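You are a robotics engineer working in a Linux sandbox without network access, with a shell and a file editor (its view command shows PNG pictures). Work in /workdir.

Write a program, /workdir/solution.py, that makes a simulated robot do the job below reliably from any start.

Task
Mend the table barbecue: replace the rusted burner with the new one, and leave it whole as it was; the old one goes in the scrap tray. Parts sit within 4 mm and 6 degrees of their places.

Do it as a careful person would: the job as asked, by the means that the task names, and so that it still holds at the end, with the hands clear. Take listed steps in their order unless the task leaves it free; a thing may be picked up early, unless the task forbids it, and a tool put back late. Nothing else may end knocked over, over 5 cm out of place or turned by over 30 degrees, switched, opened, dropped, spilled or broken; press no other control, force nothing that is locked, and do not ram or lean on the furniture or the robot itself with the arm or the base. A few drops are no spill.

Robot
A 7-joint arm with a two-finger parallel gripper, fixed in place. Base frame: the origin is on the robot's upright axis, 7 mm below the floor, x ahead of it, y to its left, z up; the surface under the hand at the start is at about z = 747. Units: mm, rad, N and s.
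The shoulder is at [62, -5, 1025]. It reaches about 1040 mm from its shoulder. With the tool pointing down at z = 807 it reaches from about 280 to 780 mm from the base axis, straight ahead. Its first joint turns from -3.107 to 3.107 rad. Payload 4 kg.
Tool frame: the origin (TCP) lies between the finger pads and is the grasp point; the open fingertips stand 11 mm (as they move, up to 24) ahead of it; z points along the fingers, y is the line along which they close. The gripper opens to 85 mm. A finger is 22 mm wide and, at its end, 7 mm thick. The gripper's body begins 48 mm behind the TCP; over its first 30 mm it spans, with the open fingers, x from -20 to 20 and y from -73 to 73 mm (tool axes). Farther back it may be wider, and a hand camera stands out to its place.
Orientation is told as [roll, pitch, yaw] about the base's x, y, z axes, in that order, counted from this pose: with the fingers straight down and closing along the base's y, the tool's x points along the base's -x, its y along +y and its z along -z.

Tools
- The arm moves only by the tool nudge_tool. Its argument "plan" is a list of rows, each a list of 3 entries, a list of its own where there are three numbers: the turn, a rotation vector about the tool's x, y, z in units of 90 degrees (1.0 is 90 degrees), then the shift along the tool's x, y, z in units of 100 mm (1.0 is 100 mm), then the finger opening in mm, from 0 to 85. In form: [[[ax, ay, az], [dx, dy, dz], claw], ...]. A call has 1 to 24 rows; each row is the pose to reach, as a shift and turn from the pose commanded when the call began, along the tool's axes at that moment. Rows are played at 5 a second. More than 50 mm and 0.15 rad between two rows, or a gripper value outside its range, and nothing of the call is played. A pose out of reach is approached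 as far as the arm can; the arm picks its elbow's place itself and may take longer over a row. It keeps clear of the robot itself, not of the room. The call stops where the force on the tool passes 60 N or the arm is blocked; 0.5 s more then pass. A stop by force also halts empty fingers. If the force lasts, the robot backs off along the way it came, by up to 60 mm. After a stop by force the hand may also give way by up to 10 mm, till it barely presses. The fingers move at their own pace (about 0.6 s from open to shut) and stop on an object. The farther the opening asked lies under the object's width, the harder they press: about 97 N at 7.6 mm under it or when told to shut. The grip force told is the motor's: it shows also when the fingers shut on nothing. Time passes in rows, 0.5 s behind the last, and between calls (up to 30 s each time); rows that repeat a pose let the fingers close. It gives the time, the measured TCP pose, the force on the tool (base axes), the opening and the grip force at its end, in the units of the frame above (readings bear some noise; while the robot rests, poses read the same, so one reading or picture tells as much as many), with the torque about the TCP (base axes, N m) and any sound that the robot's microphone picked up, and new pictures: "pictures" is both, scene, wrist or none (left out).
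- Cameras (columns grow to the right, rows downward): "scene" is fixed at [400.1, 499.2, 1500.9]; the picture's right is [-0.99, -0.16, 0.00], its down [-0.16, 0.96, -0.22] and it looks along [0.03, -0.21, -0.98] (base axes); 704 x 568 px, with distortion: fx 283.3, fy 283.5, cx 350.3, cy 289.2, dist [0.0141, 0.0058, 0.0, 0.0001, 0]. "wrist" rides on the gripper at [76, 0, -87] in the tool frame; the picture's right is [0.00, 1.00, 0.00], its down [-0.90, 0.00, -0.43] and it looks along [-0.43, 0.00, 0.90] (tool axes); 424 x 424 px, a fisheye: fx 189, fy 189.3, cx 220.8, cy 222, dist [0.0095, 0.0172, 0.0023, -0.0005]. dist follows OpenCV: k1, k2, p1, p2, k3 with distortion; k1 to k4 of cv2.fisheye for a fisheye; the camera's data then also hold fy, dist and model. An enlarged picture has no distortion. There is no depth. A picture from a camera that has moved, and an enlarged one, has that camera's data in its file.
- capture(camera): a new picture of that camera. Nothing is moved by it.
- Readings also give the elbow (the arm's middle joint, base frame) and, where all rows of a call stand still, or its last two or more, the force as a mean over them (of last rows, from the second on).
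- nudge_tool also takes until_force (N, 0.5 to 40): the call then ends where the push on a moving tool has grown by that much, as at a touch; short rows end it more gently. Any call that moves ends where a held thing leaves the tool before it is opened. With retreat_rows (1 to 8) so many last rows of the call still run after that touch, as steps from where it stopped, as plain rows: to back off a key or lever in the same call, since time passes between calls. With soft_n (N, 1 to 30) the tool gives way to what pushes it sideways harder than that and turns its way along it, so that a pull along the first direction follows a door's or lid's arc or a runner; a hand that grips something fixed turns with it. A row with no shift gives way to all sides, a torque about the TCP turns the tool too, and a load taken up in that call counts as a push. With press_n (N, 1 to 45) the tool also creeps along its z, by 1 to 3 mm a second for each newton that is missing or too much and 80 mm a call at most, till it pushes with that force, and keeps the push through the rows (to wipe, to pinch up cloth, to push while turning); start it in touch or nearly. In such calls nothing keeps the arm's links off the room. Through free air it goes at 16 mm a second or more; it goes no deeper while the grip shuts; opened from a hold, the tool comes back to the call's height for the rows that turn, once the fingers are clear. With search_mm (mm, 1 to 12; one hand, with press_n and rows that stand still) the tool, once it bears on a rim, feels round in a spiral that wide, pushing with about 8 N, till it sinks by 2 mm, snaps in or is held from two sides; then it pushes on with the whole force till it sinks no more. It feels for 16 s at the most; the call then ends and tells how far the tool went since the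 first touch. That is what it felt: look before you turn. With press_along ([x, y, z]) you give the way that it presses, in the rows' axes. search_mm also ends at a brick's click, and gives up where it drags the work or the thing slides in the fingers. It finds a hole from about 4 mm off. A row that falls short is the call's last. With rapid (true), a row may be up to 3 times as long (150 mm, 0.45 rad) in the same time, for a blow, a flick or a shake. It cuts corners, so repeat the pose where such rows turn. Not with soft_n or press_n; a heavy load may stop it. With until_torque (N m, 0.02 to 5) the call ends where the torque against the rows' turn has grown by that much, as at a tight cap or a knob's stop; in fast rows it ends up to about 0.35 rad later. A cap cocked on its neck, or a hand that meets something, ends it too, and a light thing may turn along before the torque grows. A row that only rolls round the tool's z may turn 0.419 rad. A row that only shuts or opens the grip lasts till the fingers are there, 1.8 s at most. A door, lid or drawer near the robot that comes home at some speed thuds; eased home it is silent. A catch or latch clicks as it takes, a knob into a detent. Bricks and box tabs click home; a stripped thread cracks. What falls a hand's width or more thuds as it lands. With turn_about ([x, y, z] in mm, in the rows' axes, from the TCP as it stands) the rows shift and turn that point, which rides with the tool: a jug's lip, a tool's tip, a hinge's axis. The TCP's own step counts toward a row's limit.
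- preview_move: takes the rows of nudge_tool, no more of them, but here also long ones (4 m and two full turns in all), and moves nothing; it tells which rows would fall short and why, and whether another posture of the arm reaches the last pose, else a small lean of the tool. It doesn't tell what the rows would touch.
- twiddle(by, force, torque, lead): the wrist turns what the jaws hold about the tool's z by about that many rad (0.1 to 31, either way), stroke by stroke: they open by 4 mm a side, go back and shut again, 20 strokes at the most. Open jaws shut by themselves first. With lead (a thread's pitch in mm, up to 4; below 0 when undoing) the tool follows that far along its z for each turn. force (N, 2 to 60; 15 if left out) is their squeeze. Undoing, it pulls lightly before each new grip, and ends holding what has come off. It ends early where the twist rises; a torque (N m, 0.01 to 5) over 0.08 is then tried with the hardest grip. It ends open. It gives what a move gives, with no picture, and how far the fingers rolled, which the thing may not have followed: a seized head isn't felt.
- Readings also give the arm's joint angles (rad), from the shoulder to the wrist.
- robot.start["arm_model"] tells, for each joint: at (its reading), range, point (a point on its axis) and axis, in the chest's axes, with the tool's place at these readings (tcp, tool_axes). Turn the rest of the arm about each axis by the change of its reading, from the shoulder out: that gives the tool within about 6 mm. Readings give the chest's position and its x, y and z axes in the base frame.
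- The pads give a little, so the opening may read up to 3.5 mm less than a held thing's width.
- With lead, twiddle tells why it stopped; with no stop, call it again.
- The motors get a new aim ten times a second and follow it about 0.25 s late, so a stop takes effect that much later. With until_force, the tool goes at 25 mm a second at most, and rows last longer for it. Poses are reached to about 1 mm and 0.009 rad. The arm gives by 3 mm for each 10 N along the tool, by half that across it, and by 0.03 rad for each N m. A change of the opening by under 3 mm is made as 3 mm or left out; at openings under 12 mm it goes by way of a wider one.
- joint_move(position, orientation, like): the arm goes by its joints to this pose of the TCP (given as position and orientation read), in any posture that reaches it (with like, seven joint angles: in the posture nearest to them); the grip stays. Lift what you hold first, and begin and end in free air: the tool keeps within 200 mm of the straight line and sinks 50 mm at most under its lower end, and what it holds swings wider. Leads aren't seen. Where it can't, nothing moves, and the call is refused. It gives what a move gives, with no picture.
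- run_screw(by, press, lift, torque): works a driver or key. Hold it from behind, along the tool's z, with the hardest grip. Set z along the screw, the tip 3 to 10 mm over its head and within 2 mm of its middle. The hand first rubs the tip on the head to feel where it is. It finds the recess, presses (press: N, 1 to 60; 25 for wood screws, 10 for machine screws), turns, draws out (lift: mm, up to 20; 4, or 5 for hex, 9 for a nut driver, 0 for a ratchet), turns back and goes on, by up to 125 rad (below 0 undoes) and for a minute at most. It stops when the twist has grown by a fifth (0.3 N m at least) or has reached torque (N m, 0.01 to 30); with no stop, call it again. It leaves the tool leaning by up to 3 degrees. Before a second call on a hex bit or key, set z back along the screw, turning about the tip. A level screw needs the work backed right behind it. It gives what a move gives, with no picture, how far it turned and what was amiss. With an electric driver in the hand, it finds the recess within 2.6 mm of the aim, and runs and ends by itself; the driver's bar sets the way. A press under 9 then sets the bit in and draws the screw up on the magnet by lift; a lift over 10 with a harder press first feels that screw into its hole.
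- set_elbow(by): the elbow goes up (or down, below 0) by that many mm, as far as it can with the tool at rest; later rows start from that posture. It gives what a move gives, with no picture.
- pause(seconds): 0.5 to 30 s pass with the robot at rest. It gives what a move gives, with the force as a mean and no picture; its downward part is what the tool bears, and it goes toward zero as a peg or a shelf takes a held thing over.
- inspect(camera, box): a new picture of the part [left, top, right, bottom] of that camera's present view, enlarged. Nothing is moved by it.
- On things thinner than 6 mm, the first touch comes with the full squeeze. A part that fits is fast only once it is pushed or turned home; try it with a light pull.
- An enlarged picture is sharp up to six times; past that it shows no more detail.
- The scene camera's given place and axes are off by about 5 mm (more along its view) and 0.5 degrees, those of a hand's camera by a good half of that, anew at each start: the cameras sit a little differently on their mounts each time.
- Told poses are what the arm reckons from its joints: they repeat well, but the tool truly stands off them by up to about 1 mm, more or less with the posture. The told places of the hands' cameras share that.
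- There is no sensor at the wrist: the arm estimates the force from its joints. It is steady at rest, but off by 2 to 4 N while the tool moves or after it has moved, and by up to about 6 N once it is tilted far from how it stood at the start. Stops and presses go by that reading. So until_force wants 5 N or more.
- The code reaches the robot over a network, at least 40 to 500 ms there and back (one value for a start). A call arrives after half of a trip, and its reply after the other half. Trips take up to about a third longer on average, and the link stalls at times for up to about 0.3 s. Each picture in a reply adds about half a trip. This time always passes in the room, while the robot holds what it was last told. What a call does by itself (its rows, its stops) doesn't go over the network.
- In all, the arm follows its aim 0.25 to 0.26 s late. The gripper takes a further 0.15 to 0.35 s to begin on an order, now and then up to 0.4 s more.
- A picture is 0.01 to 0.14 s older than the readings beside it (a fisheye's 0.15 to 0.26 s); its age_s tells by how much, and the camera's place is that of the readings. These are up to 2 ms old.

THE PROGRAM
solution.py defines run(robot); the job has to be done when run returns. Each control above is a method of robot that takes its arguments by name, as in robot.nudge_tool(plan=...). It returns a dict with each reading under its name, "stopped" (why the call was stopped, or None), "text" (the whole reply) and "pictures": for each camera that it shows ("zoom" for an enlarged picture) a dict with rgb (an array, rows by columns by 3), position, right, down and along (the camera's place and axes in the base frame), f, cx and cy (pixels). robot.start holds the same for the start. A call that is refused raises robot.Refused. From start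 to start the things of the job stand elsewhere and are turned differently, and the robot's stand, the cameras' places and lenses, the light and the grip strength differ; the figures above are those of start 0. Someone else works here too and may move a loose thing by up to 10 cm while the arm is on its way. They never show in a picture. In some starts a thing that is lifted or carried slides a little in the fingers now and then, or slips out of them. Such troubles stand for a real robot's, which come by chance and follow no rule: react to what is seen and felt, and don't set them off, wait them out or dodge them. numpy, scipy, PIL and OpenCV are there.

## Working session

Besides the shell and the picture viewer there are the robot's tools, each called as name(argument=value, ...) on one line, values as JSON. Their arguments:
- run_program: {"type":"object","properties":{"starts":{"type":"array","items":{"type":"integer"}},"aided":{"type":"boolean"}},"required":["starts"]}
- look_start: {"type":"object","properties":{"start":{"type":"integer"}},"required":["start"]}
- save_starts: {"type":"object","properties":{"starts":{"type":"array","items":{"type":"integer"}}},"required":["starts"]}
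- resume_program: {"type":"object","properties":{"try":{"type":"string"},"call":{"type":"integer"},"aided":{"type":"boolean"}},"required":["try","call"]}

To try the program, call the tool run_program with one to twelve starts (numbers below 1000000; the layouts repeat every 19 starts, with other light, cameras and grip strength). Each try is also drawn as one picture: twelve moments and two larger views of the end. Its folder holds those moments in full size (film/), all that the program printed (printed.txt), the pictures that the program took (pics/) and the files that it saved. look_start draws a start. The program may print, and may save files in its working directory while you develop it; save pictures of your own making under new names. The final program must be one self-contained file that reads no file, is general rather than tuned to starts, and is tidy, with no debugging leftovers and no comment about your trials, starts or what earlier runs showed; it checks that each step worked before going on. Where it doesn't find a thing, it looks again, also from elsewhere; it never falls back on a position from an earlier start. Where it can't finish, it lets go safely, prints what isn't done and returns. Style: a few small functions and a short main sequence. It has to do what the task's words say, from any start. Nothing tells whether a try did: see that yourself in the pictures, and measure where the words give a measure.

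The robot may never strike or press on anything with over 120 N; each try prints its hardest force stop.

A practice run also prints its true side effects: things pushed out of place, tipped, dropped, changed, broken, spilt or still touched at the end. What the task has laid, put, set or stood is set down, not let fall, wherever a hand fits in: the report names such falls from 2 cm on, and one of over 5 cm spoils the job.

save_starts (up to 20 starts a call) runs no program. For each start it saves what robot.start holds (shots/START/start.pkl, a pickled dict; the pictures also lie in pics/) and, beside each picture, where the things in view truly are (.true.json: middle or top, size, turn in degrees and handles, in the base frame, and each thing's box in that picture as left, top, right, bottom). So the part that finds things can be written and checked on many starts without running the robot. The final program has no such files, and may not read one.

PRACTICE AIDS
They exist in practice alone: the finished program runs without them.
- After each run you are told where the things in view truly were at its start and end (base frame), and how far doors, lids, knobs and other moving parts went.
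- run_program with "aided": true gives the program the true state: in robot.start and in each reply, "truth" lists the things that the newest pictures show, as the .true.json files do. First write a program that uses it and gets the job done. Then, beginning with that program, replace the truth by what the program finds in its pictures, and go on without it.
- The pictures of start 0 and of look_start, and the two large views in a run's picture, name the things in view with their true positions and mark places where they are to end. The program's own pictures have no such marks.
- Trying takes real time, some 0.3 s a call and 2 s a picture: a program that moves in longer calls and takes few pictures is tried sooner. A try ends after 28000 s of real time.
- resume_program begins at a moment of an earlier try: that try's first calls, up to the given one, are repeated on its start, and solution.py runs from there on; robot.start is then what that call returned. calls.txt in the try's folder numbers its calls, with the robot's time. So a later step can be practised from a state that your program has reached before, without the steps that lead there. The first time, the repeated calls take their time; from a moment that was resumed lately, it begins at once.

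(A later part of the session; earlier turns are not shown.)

```bash
cd /workdir && cat src/d_job.py
```

```text
# ---------------------------------------------------------------- the parts

TABLE, FLOOR, BAY = -128.6, -95, 89.9
CLEAR = 62
UPRIGHT = facing(np.pi / 2)
ON_END = pose(axes=turn(X * np.pi / 2))
PIN_PLACE = pose((-310, -105, TABLE + 7))
PIN_TURN = pose(Z * 40) @ PIN_PLACE @ ON_END
TUBE_ROUTE = ((0, 8.65, 33), (0, 19.65, 18), (0, 19.65, 0))

# width, opening: across the grip, and of the fingers on their way there. depth: of the fingertips under the origin.
# rest: height of the origin when the part lies. seat, route: its place from the bay's middle, and the way in to that.
# sure, fair: scores of a fit that needs no further search, and of one that counts as a sighting.
Part = namedtuple("Part", "name shape width opening depth rest seat route sure fair")
GRATE = Part("grate", GRID, 28.9, 40, 8, 10.5, (0, 0, -11.4), ((0, 0, 20),), .45, .3)
TENT = Part("flame tent", ROOF, 56.4, 68, -1, 0, (0, 0, -46.3), ((0, 0, 42), (0, 0, 14)), .35, .2)
OLD = Part("rusted burner", RUST, 19, 32, 8, 9.5, (0, -8.65, -68.6), TUBE_ROUTE, .5, .3)
NEW = Part("new burner", STEEL, 19, 25, 8, 9.5, (0, -8.65, -68.6), TUBE_ROUTE, .36, .24)
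PIN = Part("pin", PEG, 14, 24, 6, 7, (0, 96, -54), (), .5, .3)

PATCH = RANDOM.uniform(-1, 1, (4000, 3))
SURVEY = [pose((20, -74, 121), facing(np.pi / 2, (.4, 0, 0))), pose((93, -19, 120), facing(2.87, (.1, .4, 0))),
          pose((-53, -19, 120), facing(.27, (.1, -.4, 0))), pose((280, 0, 110), UPRIGHT), pose((BAY, 0, 55), UPRIGHT)]
SEARCHES = [((12, 12, 8, .08, .05, .15), 3000), ((110, 110, 4, .03, .03, .7), 20000),
            ((110, 110, 4, .03, .03, np.pi), 30000), ((70, 70, 50, .4, .3, .7), 20000)]
ELSEWHERE = [(0, 0), (0, 30), (140, 0), (-140, 0), (0, -120), (0, 140), (0, 0)]
NUDGES = [(0, 0), (0, 0), (0, 1.5), (0, -1.5), (1.5, 0), (-1.5, 0), (0, 3), (0, -3)]
PROBINGS = sorted(product((0, 1.5, -1.5), np.arange(-9, 9.1, 1.5)), key=lambda at: abs(at[0]) * 2.5 + abs(at[1]))[:25]


def misfit(part, a, b):
    """How far any point of the part lies apart between two poses."""
    places = part.shape.probes[:, :3]
    return norm(points(a, places) - points(b, places), axis=1).max()


def over_bay(at, middle):
    return bool(abs(at[0, 3] - middle) < BAY and abs(at[1, 3]) < 132 and at[2, 3] < 0)


# ---------------------------------------------------------------- the job

class Job:
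    """Looks and moves in the barbecue's frame. A step returns True once it is done."""

    def __init__(self, robot):
        self.robot, self.arm = robot, Arm(robot)
        self.box, self.white, self.mount = np.eye(4), None, np.eye(4)
        self.middle, self.tray = BAY, pose((390, 0, TABLE))
        self.where, self.part, self.held = {}, None, None

    @property
    def size(self):
        return norm(self.box[:3, 0])

    @property
    def hand(self):
        return rigid(inv(self.box) @ self.arm.at)

    def ground(self, x, y):
        """The height of what stands fast at these places."""
        (a, b, _, c), (d, e, _, f) = inv(self.tray)[:2]
        inset = np.minimum(56 - abs(a * x + b * y + c), 146 - abs(d * x + e * y + f))
        return np.select([(abs(x - self.middle) < 87.2) & (abs(y) < 131.7), (abs(x) < 182.3) & (abs(y) < 137),
                          abs(inset - 2) < 5], [FLOOR, -8.5, TABLE + 35], TABLE)

    def sunk(self, part, poses):
        """For each pose, the share of the part that would be in the ground."""
        x, y, z = np.moveaxis(poses[:, :3, :3] @ part.shape.probes[::3, :3].T + poses[:, :3, 3:], 1, 0)
        return (z < self.ground(x, y) + 3.5).mean(1)

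    def levelled(self, part, at):
        """This pose, laid flat on the ground under it."""
        x, y, _ = point(at)
        return pose((x, y, self.ground(x, y) + part.rest), turn(Z * np.arctan2(at[1, 0], at[0, 0])))

    def seats(self, part):
        """The part's pose in the barbecue; the pin may be turned about its axis."""
        seat = pose(np.add(part.seat, X * self.middle))
        if part is not PIN:
            return [seat]
        return [seat @ pose(axes=turn(Z * angle)) @ ON_END for angle in (0, -.2, .2, -.4, .4, -.6, .6)]

    def spares(self, part):
        """Places where the part can wait, and be gripped as its seat asks."""
        if part is GRATE:
            return [pose((-self.middle * .98, 0, 1.6))]
        if part is TENT:
            return [pose((-self.middle * 1.05, 0, 4.1), turn(Z * .55))]
        if part is PIN:
            return [PIN_PLACE @ HALF_TURN @ pose(Z * tilt * 9, turn(X * -tilt) @ turn(Y * roll))
                    for tilt, roll in product((0, .3, .6, .9), (0, .4, -.4))]
        heading = turn(Z * np.pi * (self.where[part][1, 1] < 0))
        places = [pose((182.3 + gap / self.size, y, TABLE + 9.5), heading) for gap in (80, 76, 72) for y in (0, 50, -50)]
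        return [at for at in places if self.has_room(part, at @ self.grips(part)[0]) and not self.sunk(part, at[None])]

    def pinned(self):
        return distance(self.where[PIN], self.seats(PIN)[0]) < 13

    # moving

    def move(self, *goals, **options):
        return self.arm.move(*(rigid(self.box @ goal) for goal in goals), **options)

    def feel(self, goal, step=3, force=6):
        """Move until something is touched; tell whether the way was free."""
        return self.move(goal, step=step, until_force=force)

    def skim(self, goal):
        """Go to the goal at its own height, if the hand has room all the way; tell whether it got there."""
        self.move(raised(self.hand, goal[2, 3]), step=10)
        way = inv(self.box) @ self.arm.way([rigid(self.box @ goal)], 20)
        return all(self.has_room(self.part, rigid(hand)) for hand in way) and self.feel(goal, 10, 12)

    def travel(self, goal, height=CLEAR, then=()):
        """Go up, and across to above the goal, or as near to that as the arm reaches."""
        def above(at, level):
            return within_reach(rigid(self.box @ raised(at, level)))

        up = rigid(self.box @ raised(self.hand, 20))
        if self.part is None and np.trace((inv(self.hand) @ goal)[:3, :3]) < 2.6:
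            self.arm.move(up, above(self.hand, 130))
            self.arm.swing(above(goal, 130))
            up = self.arm.at
        if not self.arm.move(up, above(self.hand, height), above(goal, height), *(rigid(self.box @ at) for at in then)):
            raise Mishap("the arm did not get there")

    def has_room(self, part, hand):
        """Whether the arm reaches this grip, and the hand gets to within a few mm of it without touching."""
        x, y, z = points(hand, hull(part.opening * self.size) / self.size - 6 * Z).T
        return all(z > self.ground(x, y)) and posture(rigid(self.box @ hand)) is not None

    # looking

    def picture(self):
        picture = self.robot.capture(camera="wrist")["pictures"]["wrist"]
        return View(picture, self.white, self.mount, self.arm.reply["opening"], self.arm.at)

    def look(self):
        """A view in the barbecue's frame, which the rim in that view sets right."""
        view = self.picture()
        self.box, _ = fit_rim([view], self.box, [2, 2, 0, .01, 0])
        view.frame = inv(self.box) @ view.frame
        return view

    def look_from(self, x, y, z=CLEAR):
        self.travel(pose((x, np.clip(y, -170, 110), z), UPRIGHT))
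        if self.part is None:
            self.arm.grip(85)
        return self.look()

    def search(self, part, views, guess):
        """The likeliest pose of a part that lies about, and its score."""
        best, top = guess, -1
        for spread, tries in SEARCHES:
            at, score = locate(part.shape, views, guess, np.multiply(spread, [1, 1, 1, 1, part.width > 20, 1]), tries,
                               penalty=lambda poses: self.sunk(part, poses))
            if score > top + .04:
                best, top = at, score
            if top > part.sure:
                break
        flat = self.levelled(part, best)
        if misfit(part, best, flat) < 14 or part is PIN:
            at, score = locate(part.shape, views, flat, (4, 4, 0, 0, 0, .05))
            best = at if score > top * .85 else best
        return (best @ HALF_TURN if part.width > 20 and best[1, 1] < 0 else best), top

    def find(self, part):
        """The part's pose, seen from close by. The search starts where it was last."""
        for shift in ELSEWHERE:
            guess = self.levelled(part, pose((*shift, 0)) @ self.where[part]) if any(shift) else self.where[part]
            for _ in range(3):
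                x, y = guess[:2, 3] + RANDOM.uniform(-8, 8, 2)
                height = np.clip(guess[2, 3] + 140, CLEAR, 95)
                views = [self.look_from(x + aside, y - 65, height) for aside in (70 * np.sign(x), 0)]
                guess, score = self.search(part, views, guess)
                if score < part.fair:
                    break
                self.where[part] = guess
                if norm(guess[:2, 3] - (x, y)) < 60:
                    return guess
        raise Mishap(f"the {part.name} is not to be seen")

    def find_tray(self):
        for shift in ELSEWHERE:
            x, y = self.tray[:2, 3] + shift
            tray, score = locate(BOWL, [self.look_from(x, y - 70, 110)], pose(point(self.tray)),
                                 [130, 130, 0, 0, 0, 1, .15, .15], 12000, 3)
            if score > .45:
                self.tray = tray
                if norm(tray[:2, 3] - (x, y)) < 40:
                    return rigid(tray)
        raise Mishap("the scrap tray is not to be seen")

    def check_hold(self):
        """See how the part sits in the fingers now, and give its pose. The fingers hide most of the pin."""
        part = self.part
        if part is not PIN:
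            spread = (0, 15, 3, .04) if part is OLD else (1, 15, 8, .2, .03, .01)
            at, score = locate(part.shape, [self.look()], self.hand @ self.held, spread)
            if score < part.fair * .6:
                raise Mishap(f"the {part.name} is not in the hand as it should be")
            self.held = inv(self.hand) @ at
        return self.hand @ self.held

    # handling

    def grips(self, part):
        """Poses of the hand on the part. The first is the one for its seat, the others are makeshifts."""
        spots = [(-4, -np.pi / 4), (0, 0), (-2, -.4), (2, .4), (4, .7)] if part is PIN else [
            (0, 0), (40, 0), (-40, 0), (-80, 0)]
        reach = tips(part.width * self.size) / self.size
        return [pose(Y * along, turn(X * pitch) @ turn(Y * roll) @ UPRIGHT)
                @ pose(Z * (part.depth / np.cos(pitch) - 11 * abs(np.tan(pitch)) - reach))
                for roll in sorted(np.linspace(-.54, .54, 19), key=abs) for along, pitch in spots]

    def choose(self, part, starts, goals, grips):
        """The first start, goal and grip for which the hand has room at both ends, or None."""
        return next(((start, goal, grip) for grip, start, goal in product(grips, starts, goals)
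                     if self.has_room(part, start @ grip) and self.has_room(part, goal @ grip)), None)

    def take(self, part, at, grip):
        goal, width = at @ grip, part.width * self.size
        near = goal @ pose(Z * -18)
        self.arm.grip(part.opening * self.size)
        self.travel(near)
        if not (self.feel(near, 10, 10) and self.feel(goal)):
            if distance(self.hand, goal) > 9:
                raise Mishap(f"something is in the way to the {part.name}")
            self.arm.grip(width + 1)  # leaning fingers get deeper when they are less open
            self.feel(goal, 1.5)
        short = point(inv(self.hand) @ goal) * [1, 0, 1]
        self.arm.grip(width - 9, holding=True)
        self.part, self.held = part, pose(short) @ inv(grip)
        if abs(self.arm.reply["opening"] + 2 - width) > 3.5:
            raise Mishap(f"the fingers missed the {part.name}")
        if misfit(part, self.check_hold(), at) > 14:
            raise Mishap(f"the {part.name} has moved")

    def lift_out(self):
        """Lead the held part out of the bay, backward along its way in."""
        at = self.hand @ self.held
        seat = pose(np.add(self.part.seat, X * self.middle))
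        for offset in self.part.route[::-1]:
            stage = pose(offset) @ seat @ (HALF_TURN if at[1, 1] < 0 else np.eye(4))
            if stage[2, 3] > at[2, 3] - 4 and not self.feel(stage @ inv(self.held), 5, 16):
                raise Mishap(f"the {self.part.name} catches on something")

    def carry(self, goal):
        """Bring the held part over the goal. For a short way over the bare table it is hardly lifted."""
        at, hand = self.hand @ self.held, goal @ inv(self.held)
        short = max(at[2, 3], goal[2, 3]) < TABLE + 60 and misfit(self.part, at, goal) < 150
        if short and self.skim(raised(hand, TABLE + 45)):
            return
        if self.part is TENT and distance(at, goal) > 120:
            askew = pose(X * self.middle, self.spares(TENT)[0][:3, :3])  # so it bridges the gap beside the burner
            self.travel(askew @ inv(self.held), 45)
        if self.part is PIN:
            self.travel(hand, 85, [hand if goal is PIN_TURN else pose(Z * 45) @ hand])
        else:
            self.travel(hand, 45)
        self.check_hold()

    def lay(self, goal):
        """Carry the held part to the goal and set it down; where it meets something early, try farther along."""
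        self.carry(goal)
        for along in 0, 0, 6, -6:
            hand = goal @ pose(Y * along) @ inv(self.held)
            if along:
                self.move(raised(hand, self.hand[2, 3] + 6))
            if self.feel(pose(Z * 10) @ hand, 10, 8):
                self.feel(pose(Z * -15) @ hand, 2, 5)
                break
        return distance(self.release(), goal) < 20

    def release(self):
        """Ease off, open, and draw the fingers away; give the pose that the part is left in."""
        part, hand = self.part, self.hand
        self.where[part], self.part = hand @ self.held, None
        self.arm.move(pose(Z * np.clip(self.arm.reply["contact_force"][2] * .3, 0, 6)) @ self.arm.aim)
        self.arm.grip(part.opening * self.size)
        self.move(hand @ pose(Z * -18), step=6)
        return self.where[part]

    def recover(self):
        """After a mishap, set down what the hand holds, or note where it fell."""
        part = self.part
        self.arm.note(self.robot.pause(seconds=1))
        try:
            if part and self.arm.reply["opening"] > self.arm.claw + 2.5:
                self.feel(pose(Z * -220) @ self.hand, 4)
                self.release()
        except Mishap:
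            pass
        if self.part:
            self.where[part], self.part = self.hand @ self.held, None
            if part is not PIN or not self.pinned():
                self.where[part] = self.levelled(part, self.where[part])
            if over_bay(self.where[part], self.middle) and part is not PIN:
                self.where[part][2, 3] = part.seat[2]
            self.arm.grip(part.opening * self.size)

    def pick(self, part, at, goals, exact=False):
        """Take the part up for one of the goals, and give that. Where a seat's grip has no room, only shift the part."""
        grips = self.grips(part)
        plan = self.choose(part, [at], goals, grips[:1] if exact else grips)
        shift = None if plan else self.choose(part, [at], self.spares(part), grips)
        plan = plan or shift or part is not PIN and self.choose(part, [at], goals, grips)
        if not plan:
            raise Mishap(f"there is no room to grip the {part.name}")
        _, goal, grip = plan
        self.take(part, at, grip)
        if over_bay(at, self.middle) and part is not PIN:
            self.lift_out()
        if shift:
            self.lay(goal)
            raise Mishap(f"the {part.name} needs a new grip")
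        return goal

    def insert(self, seat):
        """Lead the held part along its way in; where it catches, back off and try a little aside."""
        part = self.part
        stages = [pose(offset) @ seat for offset in part.route]
        way = -np.array(part.route[-1]) / norm(part.route[-1])
        self.carry(stages[0])
        self.feel(stages[0] @ inv(self.held), 8, 8)
        at = self.check_hold()
        for aside, along in NUDGES:
            nudge = pose(aside * X + along * np.cross(X, way))
            passed = max(1, sum(stage[2, 3] > at[2, 3] - 3 for stage in stages))
            self.move(nudge @ stages[passed - 1] @ inv(self.held), step=6)
            all(self.feel(nudge @ stage @ inv(self.held), 3, 7) for stage in stages[passed:] + [seat])
            at = self.check_hold()
            if misfit(part, at, seat) < 3.5:
                self.feel(seat @ inv(self.held))
                return
        raise Mishap(f"the {part.name} does not go in")

    def find_hole(self, seat):
        """Touch the burner's tab with the held pin, then probe for the place where the pin goes deeper."""
        def touch(x, y, height):
            above = pose((x, y, height)) @ seat @ inv(self.held)
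            self.move(above, step=5)
            self.feel(pose(Z * -22) @ above, 1.5, 5)
            return (self.hand @ self.held)[2, 3] - seat[2, 3]

        self.carry(seat)
        self.feel(pose(Z * 30) @ seat @ inv(self.held), 8, 8)
        self.look()
        tab = touch(8, 0, 30)
        return any(touch(x, y, tab + 4) < tab - 2 for x, y in PROBINGS)

    def work_pin(self, force):
        """Wiggle the held pin in or out as far as it goes; give its height over its seat."""
        def height():
            return (self.hand @ self.held)[2, 3] - PIN.seat[2]

        for _ in range(10):
            before = height()
            self.arm.wiggle(point(self.arm.at @ pose(point(self.held) * self.size)), force)
            if height() > before - .4 if force > 0 else height() > 19:
                break
        return height()

    # steps

    def survey(self):
        """Find the barbecue, the camera's true place on the hand, and the bay that has flakes of rust in it."""
        scene = View(self.robot.capture(camera="scene")["pictures"]["scene"])
        box, _ = locate(FIREBOX, [scene], pose((400, 0, 872)), [400, 750, 0, 0, 0, np.pi / 2, .08], 40000, 12)
        self.box = rigid(box @ HALF_TURN if point(inv(box), *SHOULDER)[1] > 0 else box)
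        self.arm.grip(85)
        self.arm.swing(within_reach(self.box @ pose((0, -8, 175), UPRIGHT)))
        view = self.picture()
        self.white = view.sample(View(view.picture).rgb, points(self.box, PATCH * [130, 90, 0]))
        views = [View(view.picture, self.white, opening=85, hand=view.hand)]
        self.box, score = locate(RIM, views, self.box, [50, 50, 20, 0, 0, .2, .1], 20000)
        if score < .25:
            self.arm.swing(pose((450, -np.sign(self.box[1, 3]) * 250, 1100), facing(0)))
            raise Mishap("the barbecue is not to be seen")
        for hand in SURVEY:
            self.arm.move(within_reach(rigid(self.box @ hand)))
            views.append(self.picture())
        views = self.calibrate(views)
        self.middle = max(-BAY, BAY, key=lambda x: sum(
            view.sample(view.layers(rusty, 1), points(self.box, PATCH * [60, 100, 0] + [x, 0, -40]))[0] for view in views))
        self.where = {part: self.seats(part)[0] for part in (GRATE, TENT, OLD, PIN)}
        self.where[NEW] = pose((260, 0, TABLE + NEW.rest))
        return True

    def calibrate(self, views):
        def remounted():
            return [View(view.picture, self.white, self.mount, 85, view.hand) for view in views]

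        self.mount = find_mount([View(view.picture, self.white, hand=view.hand) for view in views])
        self.box, _ = locate(RIM, remounted(), self.box, [15, 15, 20, 0, 0, .05, .08], 4000)
        self.box, _ = fit_rim(remounted(), self.box, [10, 10, 10, .05, .05])
        self.arm.grip(17 * self.size)
        reach = tips(17 * self.size) / self.size
        self.feel(pose((BAY, 0, reach + 3), UPRIGHT), 8, 8)
        if self.feel(pose((BAY, 0, reach - 20), UPRIGHT), 1.5):
            raise Mishap("the grate is not where it showed")
        self.box = self.box @ pose(Z * (self.hand[2, 3] - reach + 8.9))
        self.box, turned = fit_rim(remounted(), self.box, [10, 10, 0, .05, .05], .004)
        self.mount = self.mount @ turned
        return remounted()

    def take_off(self, part):
        return self.lay(self.pick(part, self.find(part), self.spares(part)))

    def park_pin(self):
        self.carry(PIN_TURN)
        return self.lay(self.spares(PIN)[0])

    def draw_pin(self):
        seats = self.seats(PIN)
        if not self.pinned():
            at = self.find(PIN)
            return not over_bay(at, self.middle) or self.lay(self.pick(PIN, at, self.spares(PIN)))
        plan = self.choose(PIN, seats, [PIN_TURN], self.grips(PIN)[:1])
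        if not plan:
            raise Mishap("the pin is out of reach")
        self.take(PIN, plan[0], plan[2])
        if self.work_pin(-12) < 19:
            raise Mishap("the pin does not come out")
        return self.park_pin()

    def scrap(self):
        bed = pose(Z * (4 + OLD.rest))
        tray = self.find_tray()
        at = self.find(OLD)
        if all(abs(points(inv(self.tray) @ at, RUST.probes[:, :3])).max(0) < (54, 144, 32)):
            return True
        self.pick(OLD, at, [tray @ bed, tray @ HALF_TURN @ bed][::1 if at[1, 1] > 0 else -1])
        self.lay(self.find_tray() @ (bed if at[1, 1] > 0 else HALF_TURN @ bed))
        return False

    def fit(self, part):
        at, seats = self.find(part), self.seats(part)
        if misfit(part, at, seats[0]) < 3.2:
            return True
        self.insert(self.pick(part, at, seats, exact=True))
        self.release()
        return False

    def fit_pin(self):
        if not self.pinned():
            at = self.find(PIN)
            seat = self.pick(PIN, at, self.seats(PIN), exact=True)
            if distance(at, PIN_PLACE) < 120:
                self.skim(PIN_TURN @ inv(self.held))
            if not self.find_hole(seat) or self.work_pin(16) > 9:
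                self.work_pin(-12)
                self.park_pin()
                raise Mishap("the pin does not go into its hole")
            self.release()
        return self.press_pin()

    def press_pin(self):
        """Press on the pin's head with one fingertip, and feel that it is down."""
        corner = np.array([11, 9.5, tips(12)]) / self.size
        slant = turn(X * .3) @ UPRIGHT
        corner[0] *= -1
        top = pose(point(self.seats(PIN)[0], y=13), slant) @ pose(-corner)
        self.arm.grip(12)
        self.travel(top)
        self.feel(pose(Z * 16) @ top, 10, 8)
        self.feel(pose(Z * -12) @ top, 2, 28)
        return abs(self.hand[2, 3] - top[2, 3]) < 2.5

    def attempt(self, step, *arguments):
        """Repeat a step until it is done; give None, or what went wrong last."""
        trouble = "it does not sit as it should"
        for _ in range(10):
            try:
                if step(*arguments):
                    return None
            except Mishap as mishap:
                trouble = str(mishap)
                self.recover()
        return trouble


def run(robot):
    job = Job(robot)
    steps = [("find the barbecue", job.survey),
             ("take off the grate", job.take_off, GRATE),
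             ("take out the flame tent", job.take_off, TENT),
             ("draw the pin", job.draw_pin),
             ("put the rusted burner in the scrap tray", job.scrap),
             ("fit the new burner", job.fit, NEW),
             ("pin the burner", job.fit_pin),
             ("put the flame tent back", job.fit, TENT),
             ("put the grate back", job.fit, GRATE)]
    for done, (_, *step) in enumerate(steps):
        trouble = job.attempt(*step)
        if trouble:
            print(f"Stopped, as {trouble}. Not done: " + "; ".join(name for name, *_ in steps[done:]))
            break
    job.arm.move(pose(Z * 80) @ job.arm.at, step=10, until_force=15)
```

```bash
cd /workdir && cat src/b_vision.py; cat dev/wrap.py dev/lg.sh dev/build.py dev/ed.py
```

```text
# ---------------------------------------------------------------- pictures

class View:
    """One picture with its camera. What the hand covers counts as unseen."""

    def __init__(self, picture, white=None, mount=np.eye(4), opening=None, hand=None):
        self.picture, self.opening, self.hand = picture, opening, hand
        axes = np.column_stack([picture[k] for k in ("right", "down", "along")])
        self.frame = pose(picture["position"], axes) @ mount
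        self.rgb = np.float32(picture["rgb"])
        if white is not None:
            self.rgb *= np.float32(np.mean(white) / white)
        self.cache = {}

    def pixels(self, x, y, z):
        """Column and row of points given in the camera's axes."""
        lens = self.picture
        k = [np.float32(k) for k in lens.get("dist", (0, 0))]
        off = np.hypot(x, y) + 1e-6
        bend = np.arctan2(off, z)
        if lens.get("model") != "fisheye":
            bend = np.tan(np.minimum(bend, 1.2))
        gain = bend * (1 + bend ** 2 * (k[0] + k[1] * bend ** 2)) / off
        return (np.float32(lens["cx"] + lens["f"] * gain * x),
                np.float32(lens["cy"] + lens.get("fy", lens["f"]) * gain * y))

    def project(self, points):
        return self.pixels(*((points - point(self.frame)) @ self.frame[:3, :3]).T)

    def sample(self, image, places):
        columns, rows = np.int32(self.project(places)).clip(0, min(image.shape[:2]) - 1)
        return image[rows, columns].mean(0)

    def mask(self):
        rows, columns = np.indices(self.rgb.shape[:2])
        if self.opening is None:
            return np.ones(rows.shape)
        aside = abs(columns - self.picture["cx"])
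        fingers = (rows > 234 + self.opening / 7 + ramp(aside - self.opening * .7, 25, 150) * 90)
        between = (aside < self.opening * .66) & (rows < 328)
        return (np.hypot(rows - 212, columns - 212) < 206) & (between | ~fingers)

    def layers(self, likeness, blur):
        """Per pixel: how well it fits a part's colour, its lightness, its warmth, and whether it is seen."""
        if (likeness, blur) not in self.cache:
            red, green, blue = np.moveaxis(np.log(cv2.GaussianBlur(self.rgb, (0, 0), .6) + 6), 2, 0)
            light = (red + green + blue) / 3
            stack = np.float32(np.dstack([likeness(light, red - green, green - blue), light, red - blue]))
            self.cache[likeness, blur] = np.float32(np.dstack([cv2.GaussianBlur(stack, (0, 0), blur), self.mask()]))
        return self.cache[likeness, blur]


def anything(light, red, yellow):
    return np.ones_like(light)


def grey(light, red, yellow):
    return ramp(abs(red + yellow - .05), .38, .15)


def reddish(light, red, yellow):
    return (np.exp(red) - 1 - (1 - np.exp(-yellow)) * 1.1) * np.exp(light - (red - yellow) / 3 - 4.2) * 3


def rusty(light, red, yellow):
    return ramp(red, .22, .45)


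def blue(light, red, yellow):
    return ramp(red + yellow, 0, -.35)


def golden(light, red, yellow):
    return np.maximum(yellow - red, 0) * np.exp(light - 4.6) * 2


def striped(light, red, yellow):
    detail = abs(light - cv2.GaussianBlur(light, (0, 0), 3))
    return ramp(cv2.GaussianBlur(detail, (0, 0), 4), .11, .2)


def by_colour(inner, outer):
    return inner[..., 0] - outer[..., 0]


def by_step(inner, outer):
    return np.tanh(inner[..., 0] - outer[..., 0])


def by_ridge(inner, outer):
    return np.tanh(np.minimum(inner[..., 0], 1.5) - abs(outer[..., 0]))


def by_lightness(inner, outer):
    return np.tanh((inner[..., 1] - outer[..., 1]) * 1.5) * inner[..., 0]


def by_shine(inner, outer):
    step = inner - outer
    return np.tanh(np.maximum(step[..., 1] * 1.5, step[..., 1] * .3) + step[..., 0]) * inner[..., 0]


def by_change(inner, outer):
    step = inner - outer
    return np.tanh(np.hypot(step[..., 1] * 2, step[..., 2] * 3)) * inner[..., 0]


# ---------------------------------------------------------------- outlines

class Shape:
    """Outlines, each as (probes, likeness, contrast), and the offsets at which they look much the same.

    A probe is place (3), direction (3), radius and weight.
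    """

    def __init__(self, coarse, *outlines, twins=(np.eye(4),)):
        self.coarse, self.twins = coarse, np.array(twins)
        self.outlines = [(np.float32(probes), likeness, contrast) for probes, likeness, contrast in outlines]
        self.probes = np.vstack([probes for probes, _, _ in self.outlines])


def edge(start, end, count, radius=0., weight=1.):
    """Probes along an edge that has the part on its left, or along one side of a rod."""
    start, end = np.array(start, float), np.array(end, float)
    return [[*(start + (end - start) * (i + .5) / count), *((end - start) / norm(end - start)), radius, weight]
            for i in range(count)]


def rod(start, end, count, radius, weight=1.):
    return edge(start, end, count, radius, weight) + edge(end, start, count, radius, weight)


def path(corners, counts, weight=1.):
    return [p for a, b, count in zip(corners, corners[1:], counts) for p in edge(a, b, count, 0, weight)]


def rectangle(x, y, z, across, along):
    return path([(x, -y, z), (x, y, z), (-x, y, z), (-x, -y, z), (x, -y, z)], [along, across] * 2)


def band(probes, radius):
    return [[*p[:3], *np.multiply(p[3:6], side), radius, p[7]] for side in (1, -1) for p in probes]


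HALF_TURN = pose(axes=turn(Z * np.pi))
PAD_EDGES = [p for a, b in ((43.4, 49.1), (-49.1, -43.4)) for p in edge((11, a, 6), (11, a, -26.5), 10)
             + edge((11, b, -26.5), (11, b, 6), 10) + edge((11, a, -26.5), (11, b, -26.5), 4)]
BARS = ([p for x in np.linspace(-83.5, 83.5, 8) for p in rod((x, -130, 0), (x, 130, 0), 8, 2.5)]
        + [p for y in (-91, 91) for p in rod((-83.5, y, -4.5), (83.5, y, -4.5), 7, 2.3, 2)])
EAVES = edge((28.4, -102, 11), (28.4, 102, 11), 24) + edge((-28.4, 102, 11), (-28.4, -102, 11), 24)
GABLES = (path([(18, 121.5, 15), (0, 121.5, 22), (-18, 121.5, 15)], [7, 7])
          + path([(-18, -121.5, 15), (0, -121.5, 22), (18, -121.5, 15)], [7, 7]))
SMOOTH = ([p for x in (-17, -9, 9, 17) for p in edge((x, -110, 17), (x, 110, 17), 10, 0, -.7)]
          + [p for y in range(-108, 109, 12) for p in edge((-20, y, 18), (20, y, 18), 2, 0, -.7)])
TUBE = rod((0, -117, 0), (0, 62, 0), 18, 9.2) + edge((-6, -119, 0), (6, -119, 0), 3)
TAB = path([(8, 64, 2), (13.05, 76, 2), (13.05, 117.1, 2), (-13.05, 117.1, 2), (-13.05, 76, 2), (-8, 64, 2)],
           [4, 6, 6, 6, 4])
NECK = path([(-7.5, 64, 2), (-3, 70, 3), (3, 70, 3), (7.5, 64, 2)], [2, 3, 2])
HOLES = (band([[0, 104.65, 2, np.cos(a), np.sin(a), 0, 0, -2] for a in np.arange(4) * np.pi / 4], 3.25)
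         + band([[x, y, 8, 1, 0, 0, 0, -.5] for x in (-5.2, 5.2) for y in np.linspace(-52.3, 53.2, 16)], 1.2))
HEAD = rod((0, -12, 0), (0, 12, 0), 5, 7) + edge((-5, -13, 0), (5, -13, 0), 3) + edge((5, 13, 0), (-5, 13, 0), 3)
SHANK = rod((0, -30, 0), (0, -16, 0), 4, 2.3)

PADS = Shape(2.5, (PAD_EDGES, anything, by_lightness))
FIREBOX = Shape(30, (rectangle(179, 134, 0, 8, 6), striped, by_colour))
RIM = Shape(5, (band(rectangle(180.75, 135.4, 0, 44, 34), 1.5), reddish, by_ridge))
GRID = Shape(5, (BARS, grey, by_lightness), twins=[pose(X * 23.86 * k) for k in (-2, -1, 1, 2)])
ROOF = Shape(6, (EAVES + SMOOTH, grey, by_change), (GABLES, grey, by_shine))
RUST = Shape(8, (TUBE + TAB, rusty, by_colour))
STEEL = Shape(7, (TUBE, grey, by_colour), (TAB + NECK, grey, by_shine), (HOLES, anything, by_lightness),
              twins=[pose(Y * 7 * k) for k in (-2, -1, 1, 2)] + [HALF_TURN])
PEG = Shape(6, (HEAD, golden, by_step), (SHANK, grey, by_shine), twins=[HALF_TURN])
BOWL = Shape(14, (rectangle(56, 146, 35, 8, 16), blue, by_colour))


def probes_seen(probes, view, poses):
    """For each pose, the probes' places in the camera's axes, and the way out of the part across the line of sight."""
    placed = np.float32(inv(view.frame) @ poses)
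    x, y, z = places = np.moveaxis(placed[:, :3, :3] @ probes[:, :3].T + placed[:, :3, 3:], 1, 0)
    a, b, c = np.moveaxis(placed[:, :3, :3] @ probes[:, 3:6].T, 1, 0)
    out = np.array([y * c - z * b, z * a - x * c, x * b - y * a])
    return places, out * norm(placed[:, :3, :1], axis=1) / (norm(out, axis=0) + 1e-6)


def rate(shape, view, poses, reach):
    """How well the shape at each pose fits the picture, probing that far to either side of its outlines."""
    total = 0
    for probes, likeness, contrast in shape.outlines:
        places, out = probes_seen(probes, view, poses)
        radius, weight = probes[:, 6], probes[:, 7]
        layers = view.layers(likeness, round(.4 + reach * .2, 1))
        inner, outer = (cv2.remap(layers, *view.pixels(*(places + out * np.float32(d))), cv2.INTER_LINEAR)
                        for d in (np.where(radius > 0, np.maximum(radius - reach, 0), -reach), radius + reach))
        total += (contrast(inner, outer) * np.minimum(inner[..., 3], outer[..., 3])) @ weight
    return total / abs(shape.probes[:, 7]).sum()


def unit_steps(shape, views, at, spread, reach):
    """Offsets within the spread, each of which moves the outline in the pictures by about that reach."""
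    nudged = at @ offsets(np.vstack([np.zeros(8), np.diag(spread) / 100]))
    moves = np.hstack([((places[:, 1:] - places[:, :1]) * out[:, :1]).sum(0) * 100 / reach
                       for places, out in (probes_seen(shape.probes, view, nudged) for view in views)])
    return np.linalg.cholesky(inv(moves @ moves.T / moves.shape[1] + 4 * np.eye(8))).T * spread


def polish(score, best, steps):
    """Climb to the top of the score by sampling ever closer around the best samples."""
    cover = np.eye(8)
    for _ in range(12):
        samples = RANDOM.multivariate_normal(np.zeros(8), cover, 150)
        elite = samples[np.argsort(-score(best @ offsets(samples @ steps)))[:25]]
        cover = .4 * cover + .6 * elite.T @ elite / len(elite)
        best = best @ offsets(elite.mean(0, keepdims=True) @ steps)[0]
    return best


def locate(shape, views, guess, spread, tries=1500, fine=1.4, penalty=lambda poses: 0):
    """The best pose within about that spread (shift, turn, growth, stretch) of the guess, and its score."""
    spread = np.r_[spread, np.zeros(8 - len(spread))]

    def score(poses, reach=fine):
        sideways, lengthways, _, height = (inv(guess) @ poses)[:, 2].T
        doubt = norm(np.c_[height, lengthways, sideways] / (spread[2:5] + .01), axis=1) ** 2
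        return np.concatenate([np.mean([rate(shape, view, some, reach) for view in views], 0) - penalty(some)
                               for some in np.array_split(poses, len(poses) // 2000 + 1)]) - .025 * doubt

    poses = guess @ offsets(RANDOM.uniform(-1, 1, (tries, 8)) * spread * RANDOM.choice([.1, .3, 1, 1], (tries, 8)))
    poses = poses[np.argsort(-score(poses, shape.coarse))[:int(tries ** .5 / 4) + 8]]
    for reach in np.geomspace(shape.coarse, fine, 5)[[0, 0, 1, 1, 2, 3, 3, 4, 4, 4]]:
        draws = RANDOM.standard_t(2, (60, 8)) * (RANDOM.random((60, 8)) < .5) * np.linspace(0, 1.5, 60)[:, None]
        near = np.array([at @ offsets(draws.clip(-6, 6) @ unit_steps(shape, views, at, spread, reach)) for at in poses])
        near[:, 1:1 + len(shape.twins)] = poses[:, None] @ shape.twins
        scores = score(near.reshape(-1, 4, 4), reach).reshape(-1, 60)
        keep = np.argsort(-scores.max(1))[:max(10, len(poses) * 9 // 10)]
        poses = near[keep, scores.argmax(1)[keep]]
    poses = np.array([polish(score, at, unit_steps(shape, views, at, spread, fine * .7)) for at in poses[:2]])
    return poses[score(poses).argmax()], score(poses).max()


def rim_marks(view, box, reach):
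    """Points of the rim, where the middle of its red band shows near each, and the way across the band."""
    places, ways = RIM.probes[:len(RIM.probes) // 2, :3], RIM.probes[:len(RIM.probes) // 2, 3:6]
    at = np.array(view.project(points(box, places)))
    along = np.array(view.project(points(box, places + ways))) - at
    along /= norm(along, axis=0)
    across = np.array([-along[1], along[0]])
    steps = np.arange(-reach, reach + .1, .25)
    lines = at[..., None] + across[..., None] * steps
    cuts = np.mean([cv2.remap(view.layers(reddish, .6), *np.float32(lines + along[..., None] * i), cv2.INTER_CUBIC)
                    for i in range(-2, 3)], 0)
    red, top = cuts[..., 0], cuts[..., 0].max(1)
    inside = (np.cross(ways, Z) * (point(inv(box) @ view.frame) - places)).sum(1) < 0
    good = inside & (cuts[..., 3].min(1) > .95) & (top > .4) & (red[:, [0, -1]].max(1) < .35 * top)
    weights = np.maximum(red - .6 * top[:, None], 1e-9)
    return places[good], (at + across * (weights @ steps) / weights.sum(1))[:, good], across[:, good]


def fit_rim(views, box, doubt, tilt=1e-6):
    """The barbecue's pose, and the camera's turn about the fingers, that fit the rim in all views."""
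    doubt = np.r_[np.maximum(doubt, 1e-6), [tilt] * 3]
    pivot = pose((0, 18, 98))

    def changed(x):
        box_row, turn_row = np.insert((x * doubt)[:5], [3, 3, 5], 0), (x * doubt)[5:]
        return box @ offsets(box_row[None])[0], pivot @ pose(axes=turn(turn_row)) @ inv(pivot)

    def as_seen(view, x):
        moved, turned = changed(x)
        return view.frame @ inv(view.frame @ turned) @ moved

    def misses(x):
        return np.concatenate([x * .5] + [((view.project(points(as_seen(view, x), places)) - at) * across).sum(0)
                                          for view, (places, at, across) in zip(views, marks)])

    x = np.zeros(8)
    for reach in 7, 5:
        marks = [rim_marks(view, as_seen(view, x), reach) for view in views]
        x = least_squares(lambda y: misses(y - 9), x + 9, loss="soft_l1", f_scale=.4, diff_step=.002).x - 9
    return changed(x)


def find_mount(views):
    """The camera's shift from its told place, from where the open fingers show."""
    riding = [View(view.picture, mount=inv(view.frame) @ inv(view.hand) @ view.frame) for view in views]
    fingers, _ = locate(PADS, riding, np.eye(4), [10, 10, 12], 3000, .8)
    return pose(-point(fingers) @ riding[0].frame[:3, :3])



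# ======== dev wrapper
import pickle, time, traceback
np.set_printoptions(linewidth=200, suppress=True, precision=1)
_GT = __GT__
_LOG = open('log.txt', 'w'); _REC = []; _S = dict(job=None, truth=None, G=None, step='')
def say(*a, both=False):
    t = _S['job'].arm.reply['t'] if _S['job'] else 0
    print(f'{t:6.1f}', *a, file=_LOG, flush=True)
    if both: print(f'{t:.0f}', *a)
def six(A):
    A = rigid(A); return np.r_[A[:3, 3], np.degrees(Rotation.from_matrix(A[:3, :3]).as_rotvec())].round(1)
_NAMES = {id(v): k for k, v in list(globals().items()) if isinstance(v, Shape)}
_TRUE = {'GRID': ('wire grate', (0, 0, -4.2)), 'ROOF': ('flame tent', (0, 0, 11)), 'RUST': ('rusted burner', (0, 0, 0)), 'STEEL': ('burner', (0, 0, 0)),
         'PEG': ('burner pin', (0, -9, 0)), 'KNOB': ('burner pin', (0, -9, 0)), 'BOWL': ('scrap tray', (0, 0, 17.5))}
def _truth(name):
    G = _S['G']; out = []
    for t in _S['truth'] or []:
        if t['name'] == name and G is not None:
            c = point(inv(G), *t['centre'])
            if norm(c - [-90, -9 * (name == 'burner'), {'wire grate': -15.6, 'flame tent': -35}.get(name, -68)]) > 6 and not (name == 'burner pin' and norm(c - [-90, 96, -63]) < 6):
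                out.append((c, round(float(np.degrees(wrap(np.radians(t['yaw']) - np.arctan2(G[1, 0], G[0, 0])))), 1), t['tilt']))
    return out
_locate = locate
def locate(shape, views, guess, spread, tries=1500, fine=1.4, penalty=lambda poses: 0):
    t0 = time.process_time(); at, q = _locate(shape, views, guess, spread, tries, fine, penalty); n = _NAMES[id(shape)]; x = ''
    if n in _TRUE:
        ts = _truth(_TRUE[n][0]); c = point(at, *_TRUE[n][1])
        if ts: t = min(ts, key=lambda t: norm(t[0] - c)); x = f'ERR {(c - t[0]).round(1)} true yaw {t[1]} tilt {t[2]}'
    _REC.append(dict(kind='locate', shape=n, views=[getattr(v, 'index', None) for v in views], frames=[v.frame for v in views], guess=guess, spread=spread, at=at, score=q, step=_S['step'], true=_truth(_TRUE[n][0]) if n in _TRUE else None))
    say('   ', n, [getattr(v, 'index', None) for v in views], tries, f'{q:.2f}', six(at), x, f'{time.process_time() - t0:.1f}s')
    return at, q
_picture = Job.picture
def picture(self):
    r = self.robot.capture(camera='wrist'); c = r['pictures']['wrist']; _S['truth'] = r.get('truth')
    v = View(c, self.white, self.mount, self.arm.reply['opening'], self.arm.at); v.index = sum(x['kind'] == 'pic' for x in _REC)
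    _REC.append(dict(kind='pic', tag=_S['step'], truth=r.get('truth'), hand=self.arm.at, opening=v.opening, white=self.white, mount=self.mount, box=self.box, G=_S['G'], held=self.held if self.part else None, cam={k: c[k] for k in c if k != 'rgb'}, png=cv2.imencode('.png', c['rgb'])[1]))
    return v
Job.picture = picture
def _traced(cls, name, show):
    f = getattr(cls, name)
    def g(self, *a, **k):
        try: r = f(self, *a, **k)
        except Mishap:
            if name == 'play': show(self, None, *a, **k)
            raise
        show(self, r, *a, **k); return r
    setattr(cls, name, g)
def _play(self, r, way=None, **k):
    j = _S['job']; l = self.reply; R = rigid(j.box)[:3, :3]; st = l['stopped'] or ''
    extra = [x for x in l['text'].split('\n') if x.split(':')[0] not in ('t', 'position', 'orientation', 'contact_force', 'moment', 'opening', 'grip_force', 'joint angles', 'elbow', 'chest position', 'chest axes', 'mean force', "joints allow a turn about the tool's z of") and 'changed by as much' not in x and x.strip()]
    say('  >', six(j.hand @ inv(pose(axes=UPRIGHT))), 'F', (R.T @ l['contact_force']).round(0), 'M', (R.T @ l['moment']).round(1), 'o', l['opening'], 'STOP' if st else '', *[f'{a}={b}' for a, b in k.items() if a in ('until_force', 'press_n')], ' '.join(extra)[:150],
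        ('SHORT ' + str(l['joint angles'])) if way is not None and not st and distance(way[-1], self.at) > 4 and 'press_n' not in k else '')
    if st and 'changed by as much' not in st: say('STOP', st[:60], both='left the tool' not in st)
_traced(Arm, 'play', _play)
_traced(Arm, 'swing', lambda s, r, g: (_play(s, r), say('  swing', np.round(s.reply['joint angles'], 2).tolist(), 'like', posture(g).round(2).tolist())))
def _cal(j, r, views):
    if _S['G'] is not None: say('CAL', six(inv(_S['G']) @ j.box), f"{100 * (j.size / norm(_S['G'][:3, 0]) - 1):.2f}%", 'mount', six(j.mount))
_traced(Job, 'calibrate', _cal)
_traced(Job, 'release', lambda j, r: say('released'))
_attempt = Job.attempt
def attempt(self, step, *a):
    _S['job'] = self; _S['step'] = name = step.__name__ + (' ' + a[0].name if a else ''); n = [0]
    if self.robot.start.get('truth') and _S['G'] is None:
        c = np.mean([t['centre'] for t in self.robot.start['truth'] if t['name'] == 'wire grate'], 0); _S['G'] = min((np.array(g) for g in _GT), key=lambda g: norm(g[:2, 3] - c[:2]))
        say('gt off', (point(inv(_S['G']), *c) - [0, 0, -15.6]).round(1))
    def traced(*a):
        n[0] += 1; say('STEP', name, n[0])
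        try: return step(*a)
        except Mishap as m: say('MISHAP', name, ':', m, both=True); raise
    r = _attempt(self, traced, *a)
    if n[0] > (2 if name.startswith(('fit ', 'scrap')) else 1): say(name, 'x', n[0], both=True)
    return r
Job.attempt = attempt
_run = run
def run(robot):
    try:
        _run(robot)
        j = _S['job']
        if _S['G'] is not None:
            j.arm.move(within_reach(rigid(j.box @ pose((160, -30, 170), UPRIGHT)))); j.picture()
            say('END', *[f"{n.split()[-1]}{t[0].round(0).astype(int)}{t[1]:.0f}/{t[2]}" for n in ('wire grate', 'flame tent', 'burner', 'burner pin', 'rusted burner', 'scrap tray') for t in _truth(n)], both=True)
    finally: pickle.dump(_REC, open('rec.pkl', 'wb'))
#!/bin/bash
# lg.sh RUN t0 t1 [pattern to keep]
awk -v a=$2 -v b=$3 '$1+0>=a && $1+0<=b' /workdir/runs/$1/log.txt | grep -E "${4:-.}" | sed -E 's/ +/ /g; s/\[ /[/g; s/ \]/]/g; s/\.( |\])/\1/g; s/-0( |\])/0\1/g; s/until_force=/u/; s/true yaw/y/' | cut -c1-${5:-170}
import sys,pickle,numpy as np
s=''.join(open(f'/workdir/src/{f}.py').read() for f in ('a_base','b_vision','c_arm','d_job'))
if len(sys.argv)>1:
    GT=[(G@np.diag([1.0017]*3+[1])).round(5).tolist() for G in pickle.load(open('/workdir/dev/gt.pkl','rb')).values()]
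    s+=open('/workdir/dev/wrap.py').read().replace('__GT__',repr(GT))
open('/workdir/solution.py','w').write(s); compile(s,'s','exec'); print(len(s.split('\n')),'lines')
def sub(f,*pairs):
    s=open(f).read()
    for a,b in zip(pairs[::2],pairs[1::2]):
        assert s.count(a)==1,(s.count(a),a)
        s=s.replace(a,b)
    open(f,'w').write(s)
def fn(f,name,new):
    import re
    s=open(f).read()
    m=re.search(r'^( *)def '+name+r'\(.*?\n(?=\n+(\1(def|@|#|class) ?|\S)|\Z)',s,re.S|re.M); assert m,name
    open(f,'w').write(s[:m.start()]+new.lstrip('\n')+s[m.end():])
A,B,C,D=[f'/workdir/src/{f}.py' for f in ('a_base','b_vision','c_arm','d_job')]
```

```bash
cd /workdir && bash dev/lg.sh 027_start7 240 290 | cut -c1-220 | head -90; ls runs | tail -12
```

```text
 241.2 > [323.7 -67.6 62.1 0 -0.1 0.1] F [1 1 -1] M [0.1 0.2 0.1] o 85.3 
 244.1 > [254 -68.1 61.9 0 0 -0.3] F [1 0 -1] M [0.2 -0.1 0.1] o 85.3 
 244.1 STEEL [23, 24] 3000 0.06 [245.6 -15 -118.5 0.4 0.1 17] ERR [26.3 -75 0.5] y -5.1 tilt 0 0.3s
 244.1 STEEL [23, 24] 20000 0.40 [220.3 59.6 -119.3 -0.3 0 -5.4] ERR [1 -0.3 -0.3] y -5.1 tilt 0 0.6s
 244.1 STEEL [23, 24] 1500 0.40 [220.3 59.4 -119.1 0 0 -5.5] ERR [1.1 -0.5 -0.1] y -5.1 tilt 0 0.2s
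 248.0 > [284.7 -5.4 61.4 -0.2 0.2 -0.3] F [0 0 1] M [0 -0.2 -0.1] o 85.3 
 250.8 > [214.5 -5.8 61.9 0.1 -0.1 0] F [0 0 -2] M [0.1 0 0.1] o 85.3 
 250.8 STEEL [25, 26] 3000 0.46 [220.2 59.2 -117.2 -1.2 0.1 -5.2] ERR [1 -0.7 1.8] y -5.1 tilt 0 0.3s
 250.8 STEEL [25, 26] 1500 0.46 [220.1 59.2 -119.1 0 0 -5.3] ERR [0.8 -0.7 -0.1] y -5.1 tilt 0 0.2s
 253.7 > [214.5 -5.4 62 0 0.1 0.1] F [0 -1 -1] M [0.1 0 0.1] o 24.4 
 256.5 > [232.2 58.6 62 1.1 20.8 -5.2] F [0 -2 1] M [0.3 0 0] o 24.4 
 263.3 > [232.2 57.6 -86.4 1.1 20.8 -5.2] F [1 0 1] M [0.2 0 0.1] o 24.4 u10 
 265.6 > [227.2 59.2 -100.5 0.7 20.4 -5.2] F [1 1 2] M [0.1 0 0.1] o 24.4 STOP u6 
 267.0 > [227.3 59.2 -100.5 0.7 20.5 -5.2] F [1 1 2] M [0.1 -0.1 0.1] o 20.3 
 268.9 > [226.5 58.4 -100.9 1.2 20.5 -5.1] F [1 0 1] M [0.2 -0.1 0.1] o 20.3 STOP u6 
 270.6 > [226.5 58.4 -100.9 1.2 20.5 -5.1] F [1 1 1] M [0 -0.1 0.1] o 20.3 
 270.6 MISHAP fit new burner : the fingers missed the new burner
 273.9 > [226.4 59.3 -100.9 1.3 20.5 -5.1] F [1 1 1] M [0.2 0.2 0.2] o 20.3 STOP u6 
 275.1 > [227.2 58.7 -100.8 1.3 20.5 -5.1] F [1 1 2] M [0 -0.2 0.1] o 20.3 
 276.9 > [227 58.7 -100.3 1.1 20.9 -5.1] F [0 0 4] M [0.1 -0.2 0.1] o 25.2 
 278.5 > [232.3 58 -84 1.2 20.5 -5.1] F [1 1 1] M [0 -0.1 0.1] o 25.2 
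 278.5 released
 278.5 STEP fit new burner 2
 281.7 > [292.6 -6.9 62.2 0.1 0.1 -0.1] F [1 1 0] M [-0.2 0.2 0.2] o 25.2 
 283.4 > [292.7 -6.7 62.3 0 -0.1 -0.2] F [0 1 1] M [0 -0.1 0] o 84.8 
 286.7 > [222.5 -7.3 62.1 -0.1 0 0] F [1 1 0] M [0 0.1 0.2] o 84.8 
 286.7 STEEL [27, 28] 3000 0.45 [221.6 58.8 -117.8 -1.4 -0.1 -4.7] ERR [1.3 -0.2 1.2] y -5.1 tilt 0 0.3s
 286.7 STEEL [27, 28] 1500 0.45 [221.4 58.7 -119.1 0 0 -4.9] ERR [1.1 -0.3 -0.1] y -5.1 tilt 0 0.2s
 289.8 > [222.9 -6.7 61.8 -0.1 -0.1 0.1] F [0 0 0] M [0 0 0.2] o 24.7 
026_start0
026_start10
026_start13
026_start14
027_start10
027_start14
027_start15
027_start17
027_start18
027_start4
027_start6
027_start7
```

```bash
cd /workdir && bash dev/lg.sh 027_start7 290 420 '>|MISH' | cut -c1-150 | grep -v " 6[12]\.*[0-9]* " | head -50; grep -n "270\.\|268\.\|267\." runs/027_start7/calls.txt | head; ls runs/027_start7 runs/027_start7/film
```

```text
 298.9 > [235.1 96.9 -86.7 0.8 17.3 -5] F [1 1 1] M [-0.1 -0.1 0.1] o 24.7 u10 
 301.4 > [230.3 97.6 -100.9 0.7 17.2 -5] F [1 0 2] M [0.1 0.1 0.1] o 24.7 STOP u6 
 302.9 > [230.4 97.5 -100.8 0.8 17.2 -5.1] F [1 0 2] M [0.1 0.1 0] o 20.3 
 304.2 > [230.3 97.8 -101.4 0.9 17.2 -5.1] F [0 -1 6] M [0.1 -0.2 0] o 20.3 u6 
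 305.7 > [230.3 97.8 -101.3 0.9 17.2 -4.9] F [0 -1 5] M [0.1 -0.1 0] o 20.3 
 305.7 MISHAP fit new burner : the fingers missed the new burner
 309.1 > [230.3 98.4 -101.2 0.9 17.2 -4.9] F [1 -1 4] M [0.2 0 0.1] o 20.3 STOP u6 
 310.4 > [230.2 98.2 -100.7 1 17.2 -5] F [1 0 -1] M [0.3 0.1 0] o 20.3 
 311.9 > [230.1 98.6 -100.6 0.6 16.9 -5] F [2 1 -1] M [0 0.3 0] o 24.7 
 313.5 > [235.4 97.9 -83.8 0.9 17.2 -5] F [1 1 -1] M [0 0.1 0.1] o 24.7 
 333.9 > [235 99 -86.8 0.6 17.2 -4.8] F [1 0 0] M [0.2 -0.1 0] o 24.7 u10 
 336.3 > [230.3 99.7 -100.9 0.7 17.2 -4.8] F [0 0 0] M [0 -0.1 0] o 24.7 STOP u6 
 337.9 > [230.4 99.7 -100.9 0.7 17.2 -4.8] F [0 0 1] M [0 -0.1 0] o 20.3 
 339.2 > [230.3 99.6 -101.4 0.9 17.2 -4.8] F [0 1 4] M [0.1 -0.2 0.1] o 20.3 u6 
 340.7 > [230.2 98.9 -101.2 1 17.2 -4.8] F [0 -1 4] M [0.3 -0.1 0.1] o 20.3 
 340.7 MISHAP fit new burner : the fingers missed the new burner
 344.0 > [230.3 99.1 -101.2 1 17.2 -4.8] F [0 1 1] M [0.2 -0.1 0.2] o 20.3 STOP u6 
 345.1 > [230.4 99.1 -101.2 1 17.2 -4.8] F [0 1 0] M [0.2 -0.1 0.2] o 20.3 
 346.6 > [230.2 98.7 -100.8 1 17.2 -4.8] F [0 1 2] M [-0.1 0 0.1] o 24.7 
 348.1 > [235.5 98.7 -84.1 1.1 17.2 -4.8] F [0 -2 0] M [0.3 -0.1 -0.2] o 24.7 
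 368.0 > [234.4 98.7 -86.7 0.7 17.2 -4.8] F [0 1 1] M [-0.1 0 0.1] o 24.7 u10 
 370.1 > [229.7 98.9 -101 0.7 17.1 -4.7] F [1 -1 5] M [0 -0.1 0] o 24.7 u6 
 371.7 > [229.9 99.3 -101.4 0.8 17.1 -4.7] F [1 0 4] M [0 0 0.1] o 20.3 
 371.7 MISHAP fit new burner : the fingers missed the new burner
 375.0 > [229.5 99.6 -101.3 0.9 17.1 -4.7] F [0 -1 1] M [0.1 -0.2 0.1] o 20.3 STOP u6 
 376.2 > [229.6 99.5 -101.3 0.9 17.1 -4.7] F [0 -1 1] M [0.2 -0.2 0] o 20.3 
 377.9 > [230.4 98.4 -100.8 0.8 17.3 -4.7] F [1 -1 2] M [0.2 -0.1 0.2] o 24.7 
 379.4 > [234.6 98.6 -84 0.9 17.4 -4.7] F [1 1 -1] M [0 0.3 -0.1] o 24.7 
 398.9 > [234.2 99.8 -86.7 0.7 17.1 -4.6] F [0 0 1] M [0.2 0 0.2] o 24.4 u10 
 401.6 > [229.8 100.1 -101 0.7 17.1 -4.5] F [-1 0 2] M [0.2 -0.2 0.1] o 24.4 STOP u6 
 403.1 > [229.8 100 -101 0.7 17.2 -4.6] F [-1 -1 2] M [0.2 -0.2 0.1] o 20.3 
 404.4 > [229.7 99.9 -101.4 0.8 17.2 -4.6] F [-1 -1 5] M [0.2 -0.2 0.2] o 20.3 u6 
 406.0 > [229.3 100.2 -101.4 0.7 17.4 -4.5] F [0 -1 7] M [0.3 0.1 0.1] o 20.3 
 406.0 MISHAP fit new burner : the fingers missed the new burner
 409.3 > [230 99.8 -101.5 1.1 17.4 -4.4] F [0 0 3] M [0.2 -0.1 0.1] o 20.3 STOP u6 
 411.1 > [229.3 99.4 -100.6 1.1 17.4 -4.4] F [0 0 -1] M [0.2 0.2 0.1] o 20.3 
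 413.2 > [229.3 99.5 -100.7 0.8 17.5 -4.5] F [-1 1 2] M [-0.2 -0.2 0.2] o 24.7 
 414.8 > [235.8 98.8 -83.6 0.8 17.4 -4.6] F [0 0 1] M [0.1 -0.1 0.1] o 24.7 
121:121 267.0 s nudge_tool
122:122 268.9 s nudge_tool
123:123 270.6 s nudge_tool
runs/027_start7:
calls.txt
film
film.png
log.txt
pics
printed.txt
rec.pkl
solution.py

runs/027_start7/film:
00_0s.png
01_23s.png
02_53s.png
03_80s.png
04_109s.png
05_138s.png
06_190s.png
07_238s.png
08_299s.png
09_372s.png
10_485s.png
11_600s.png
```

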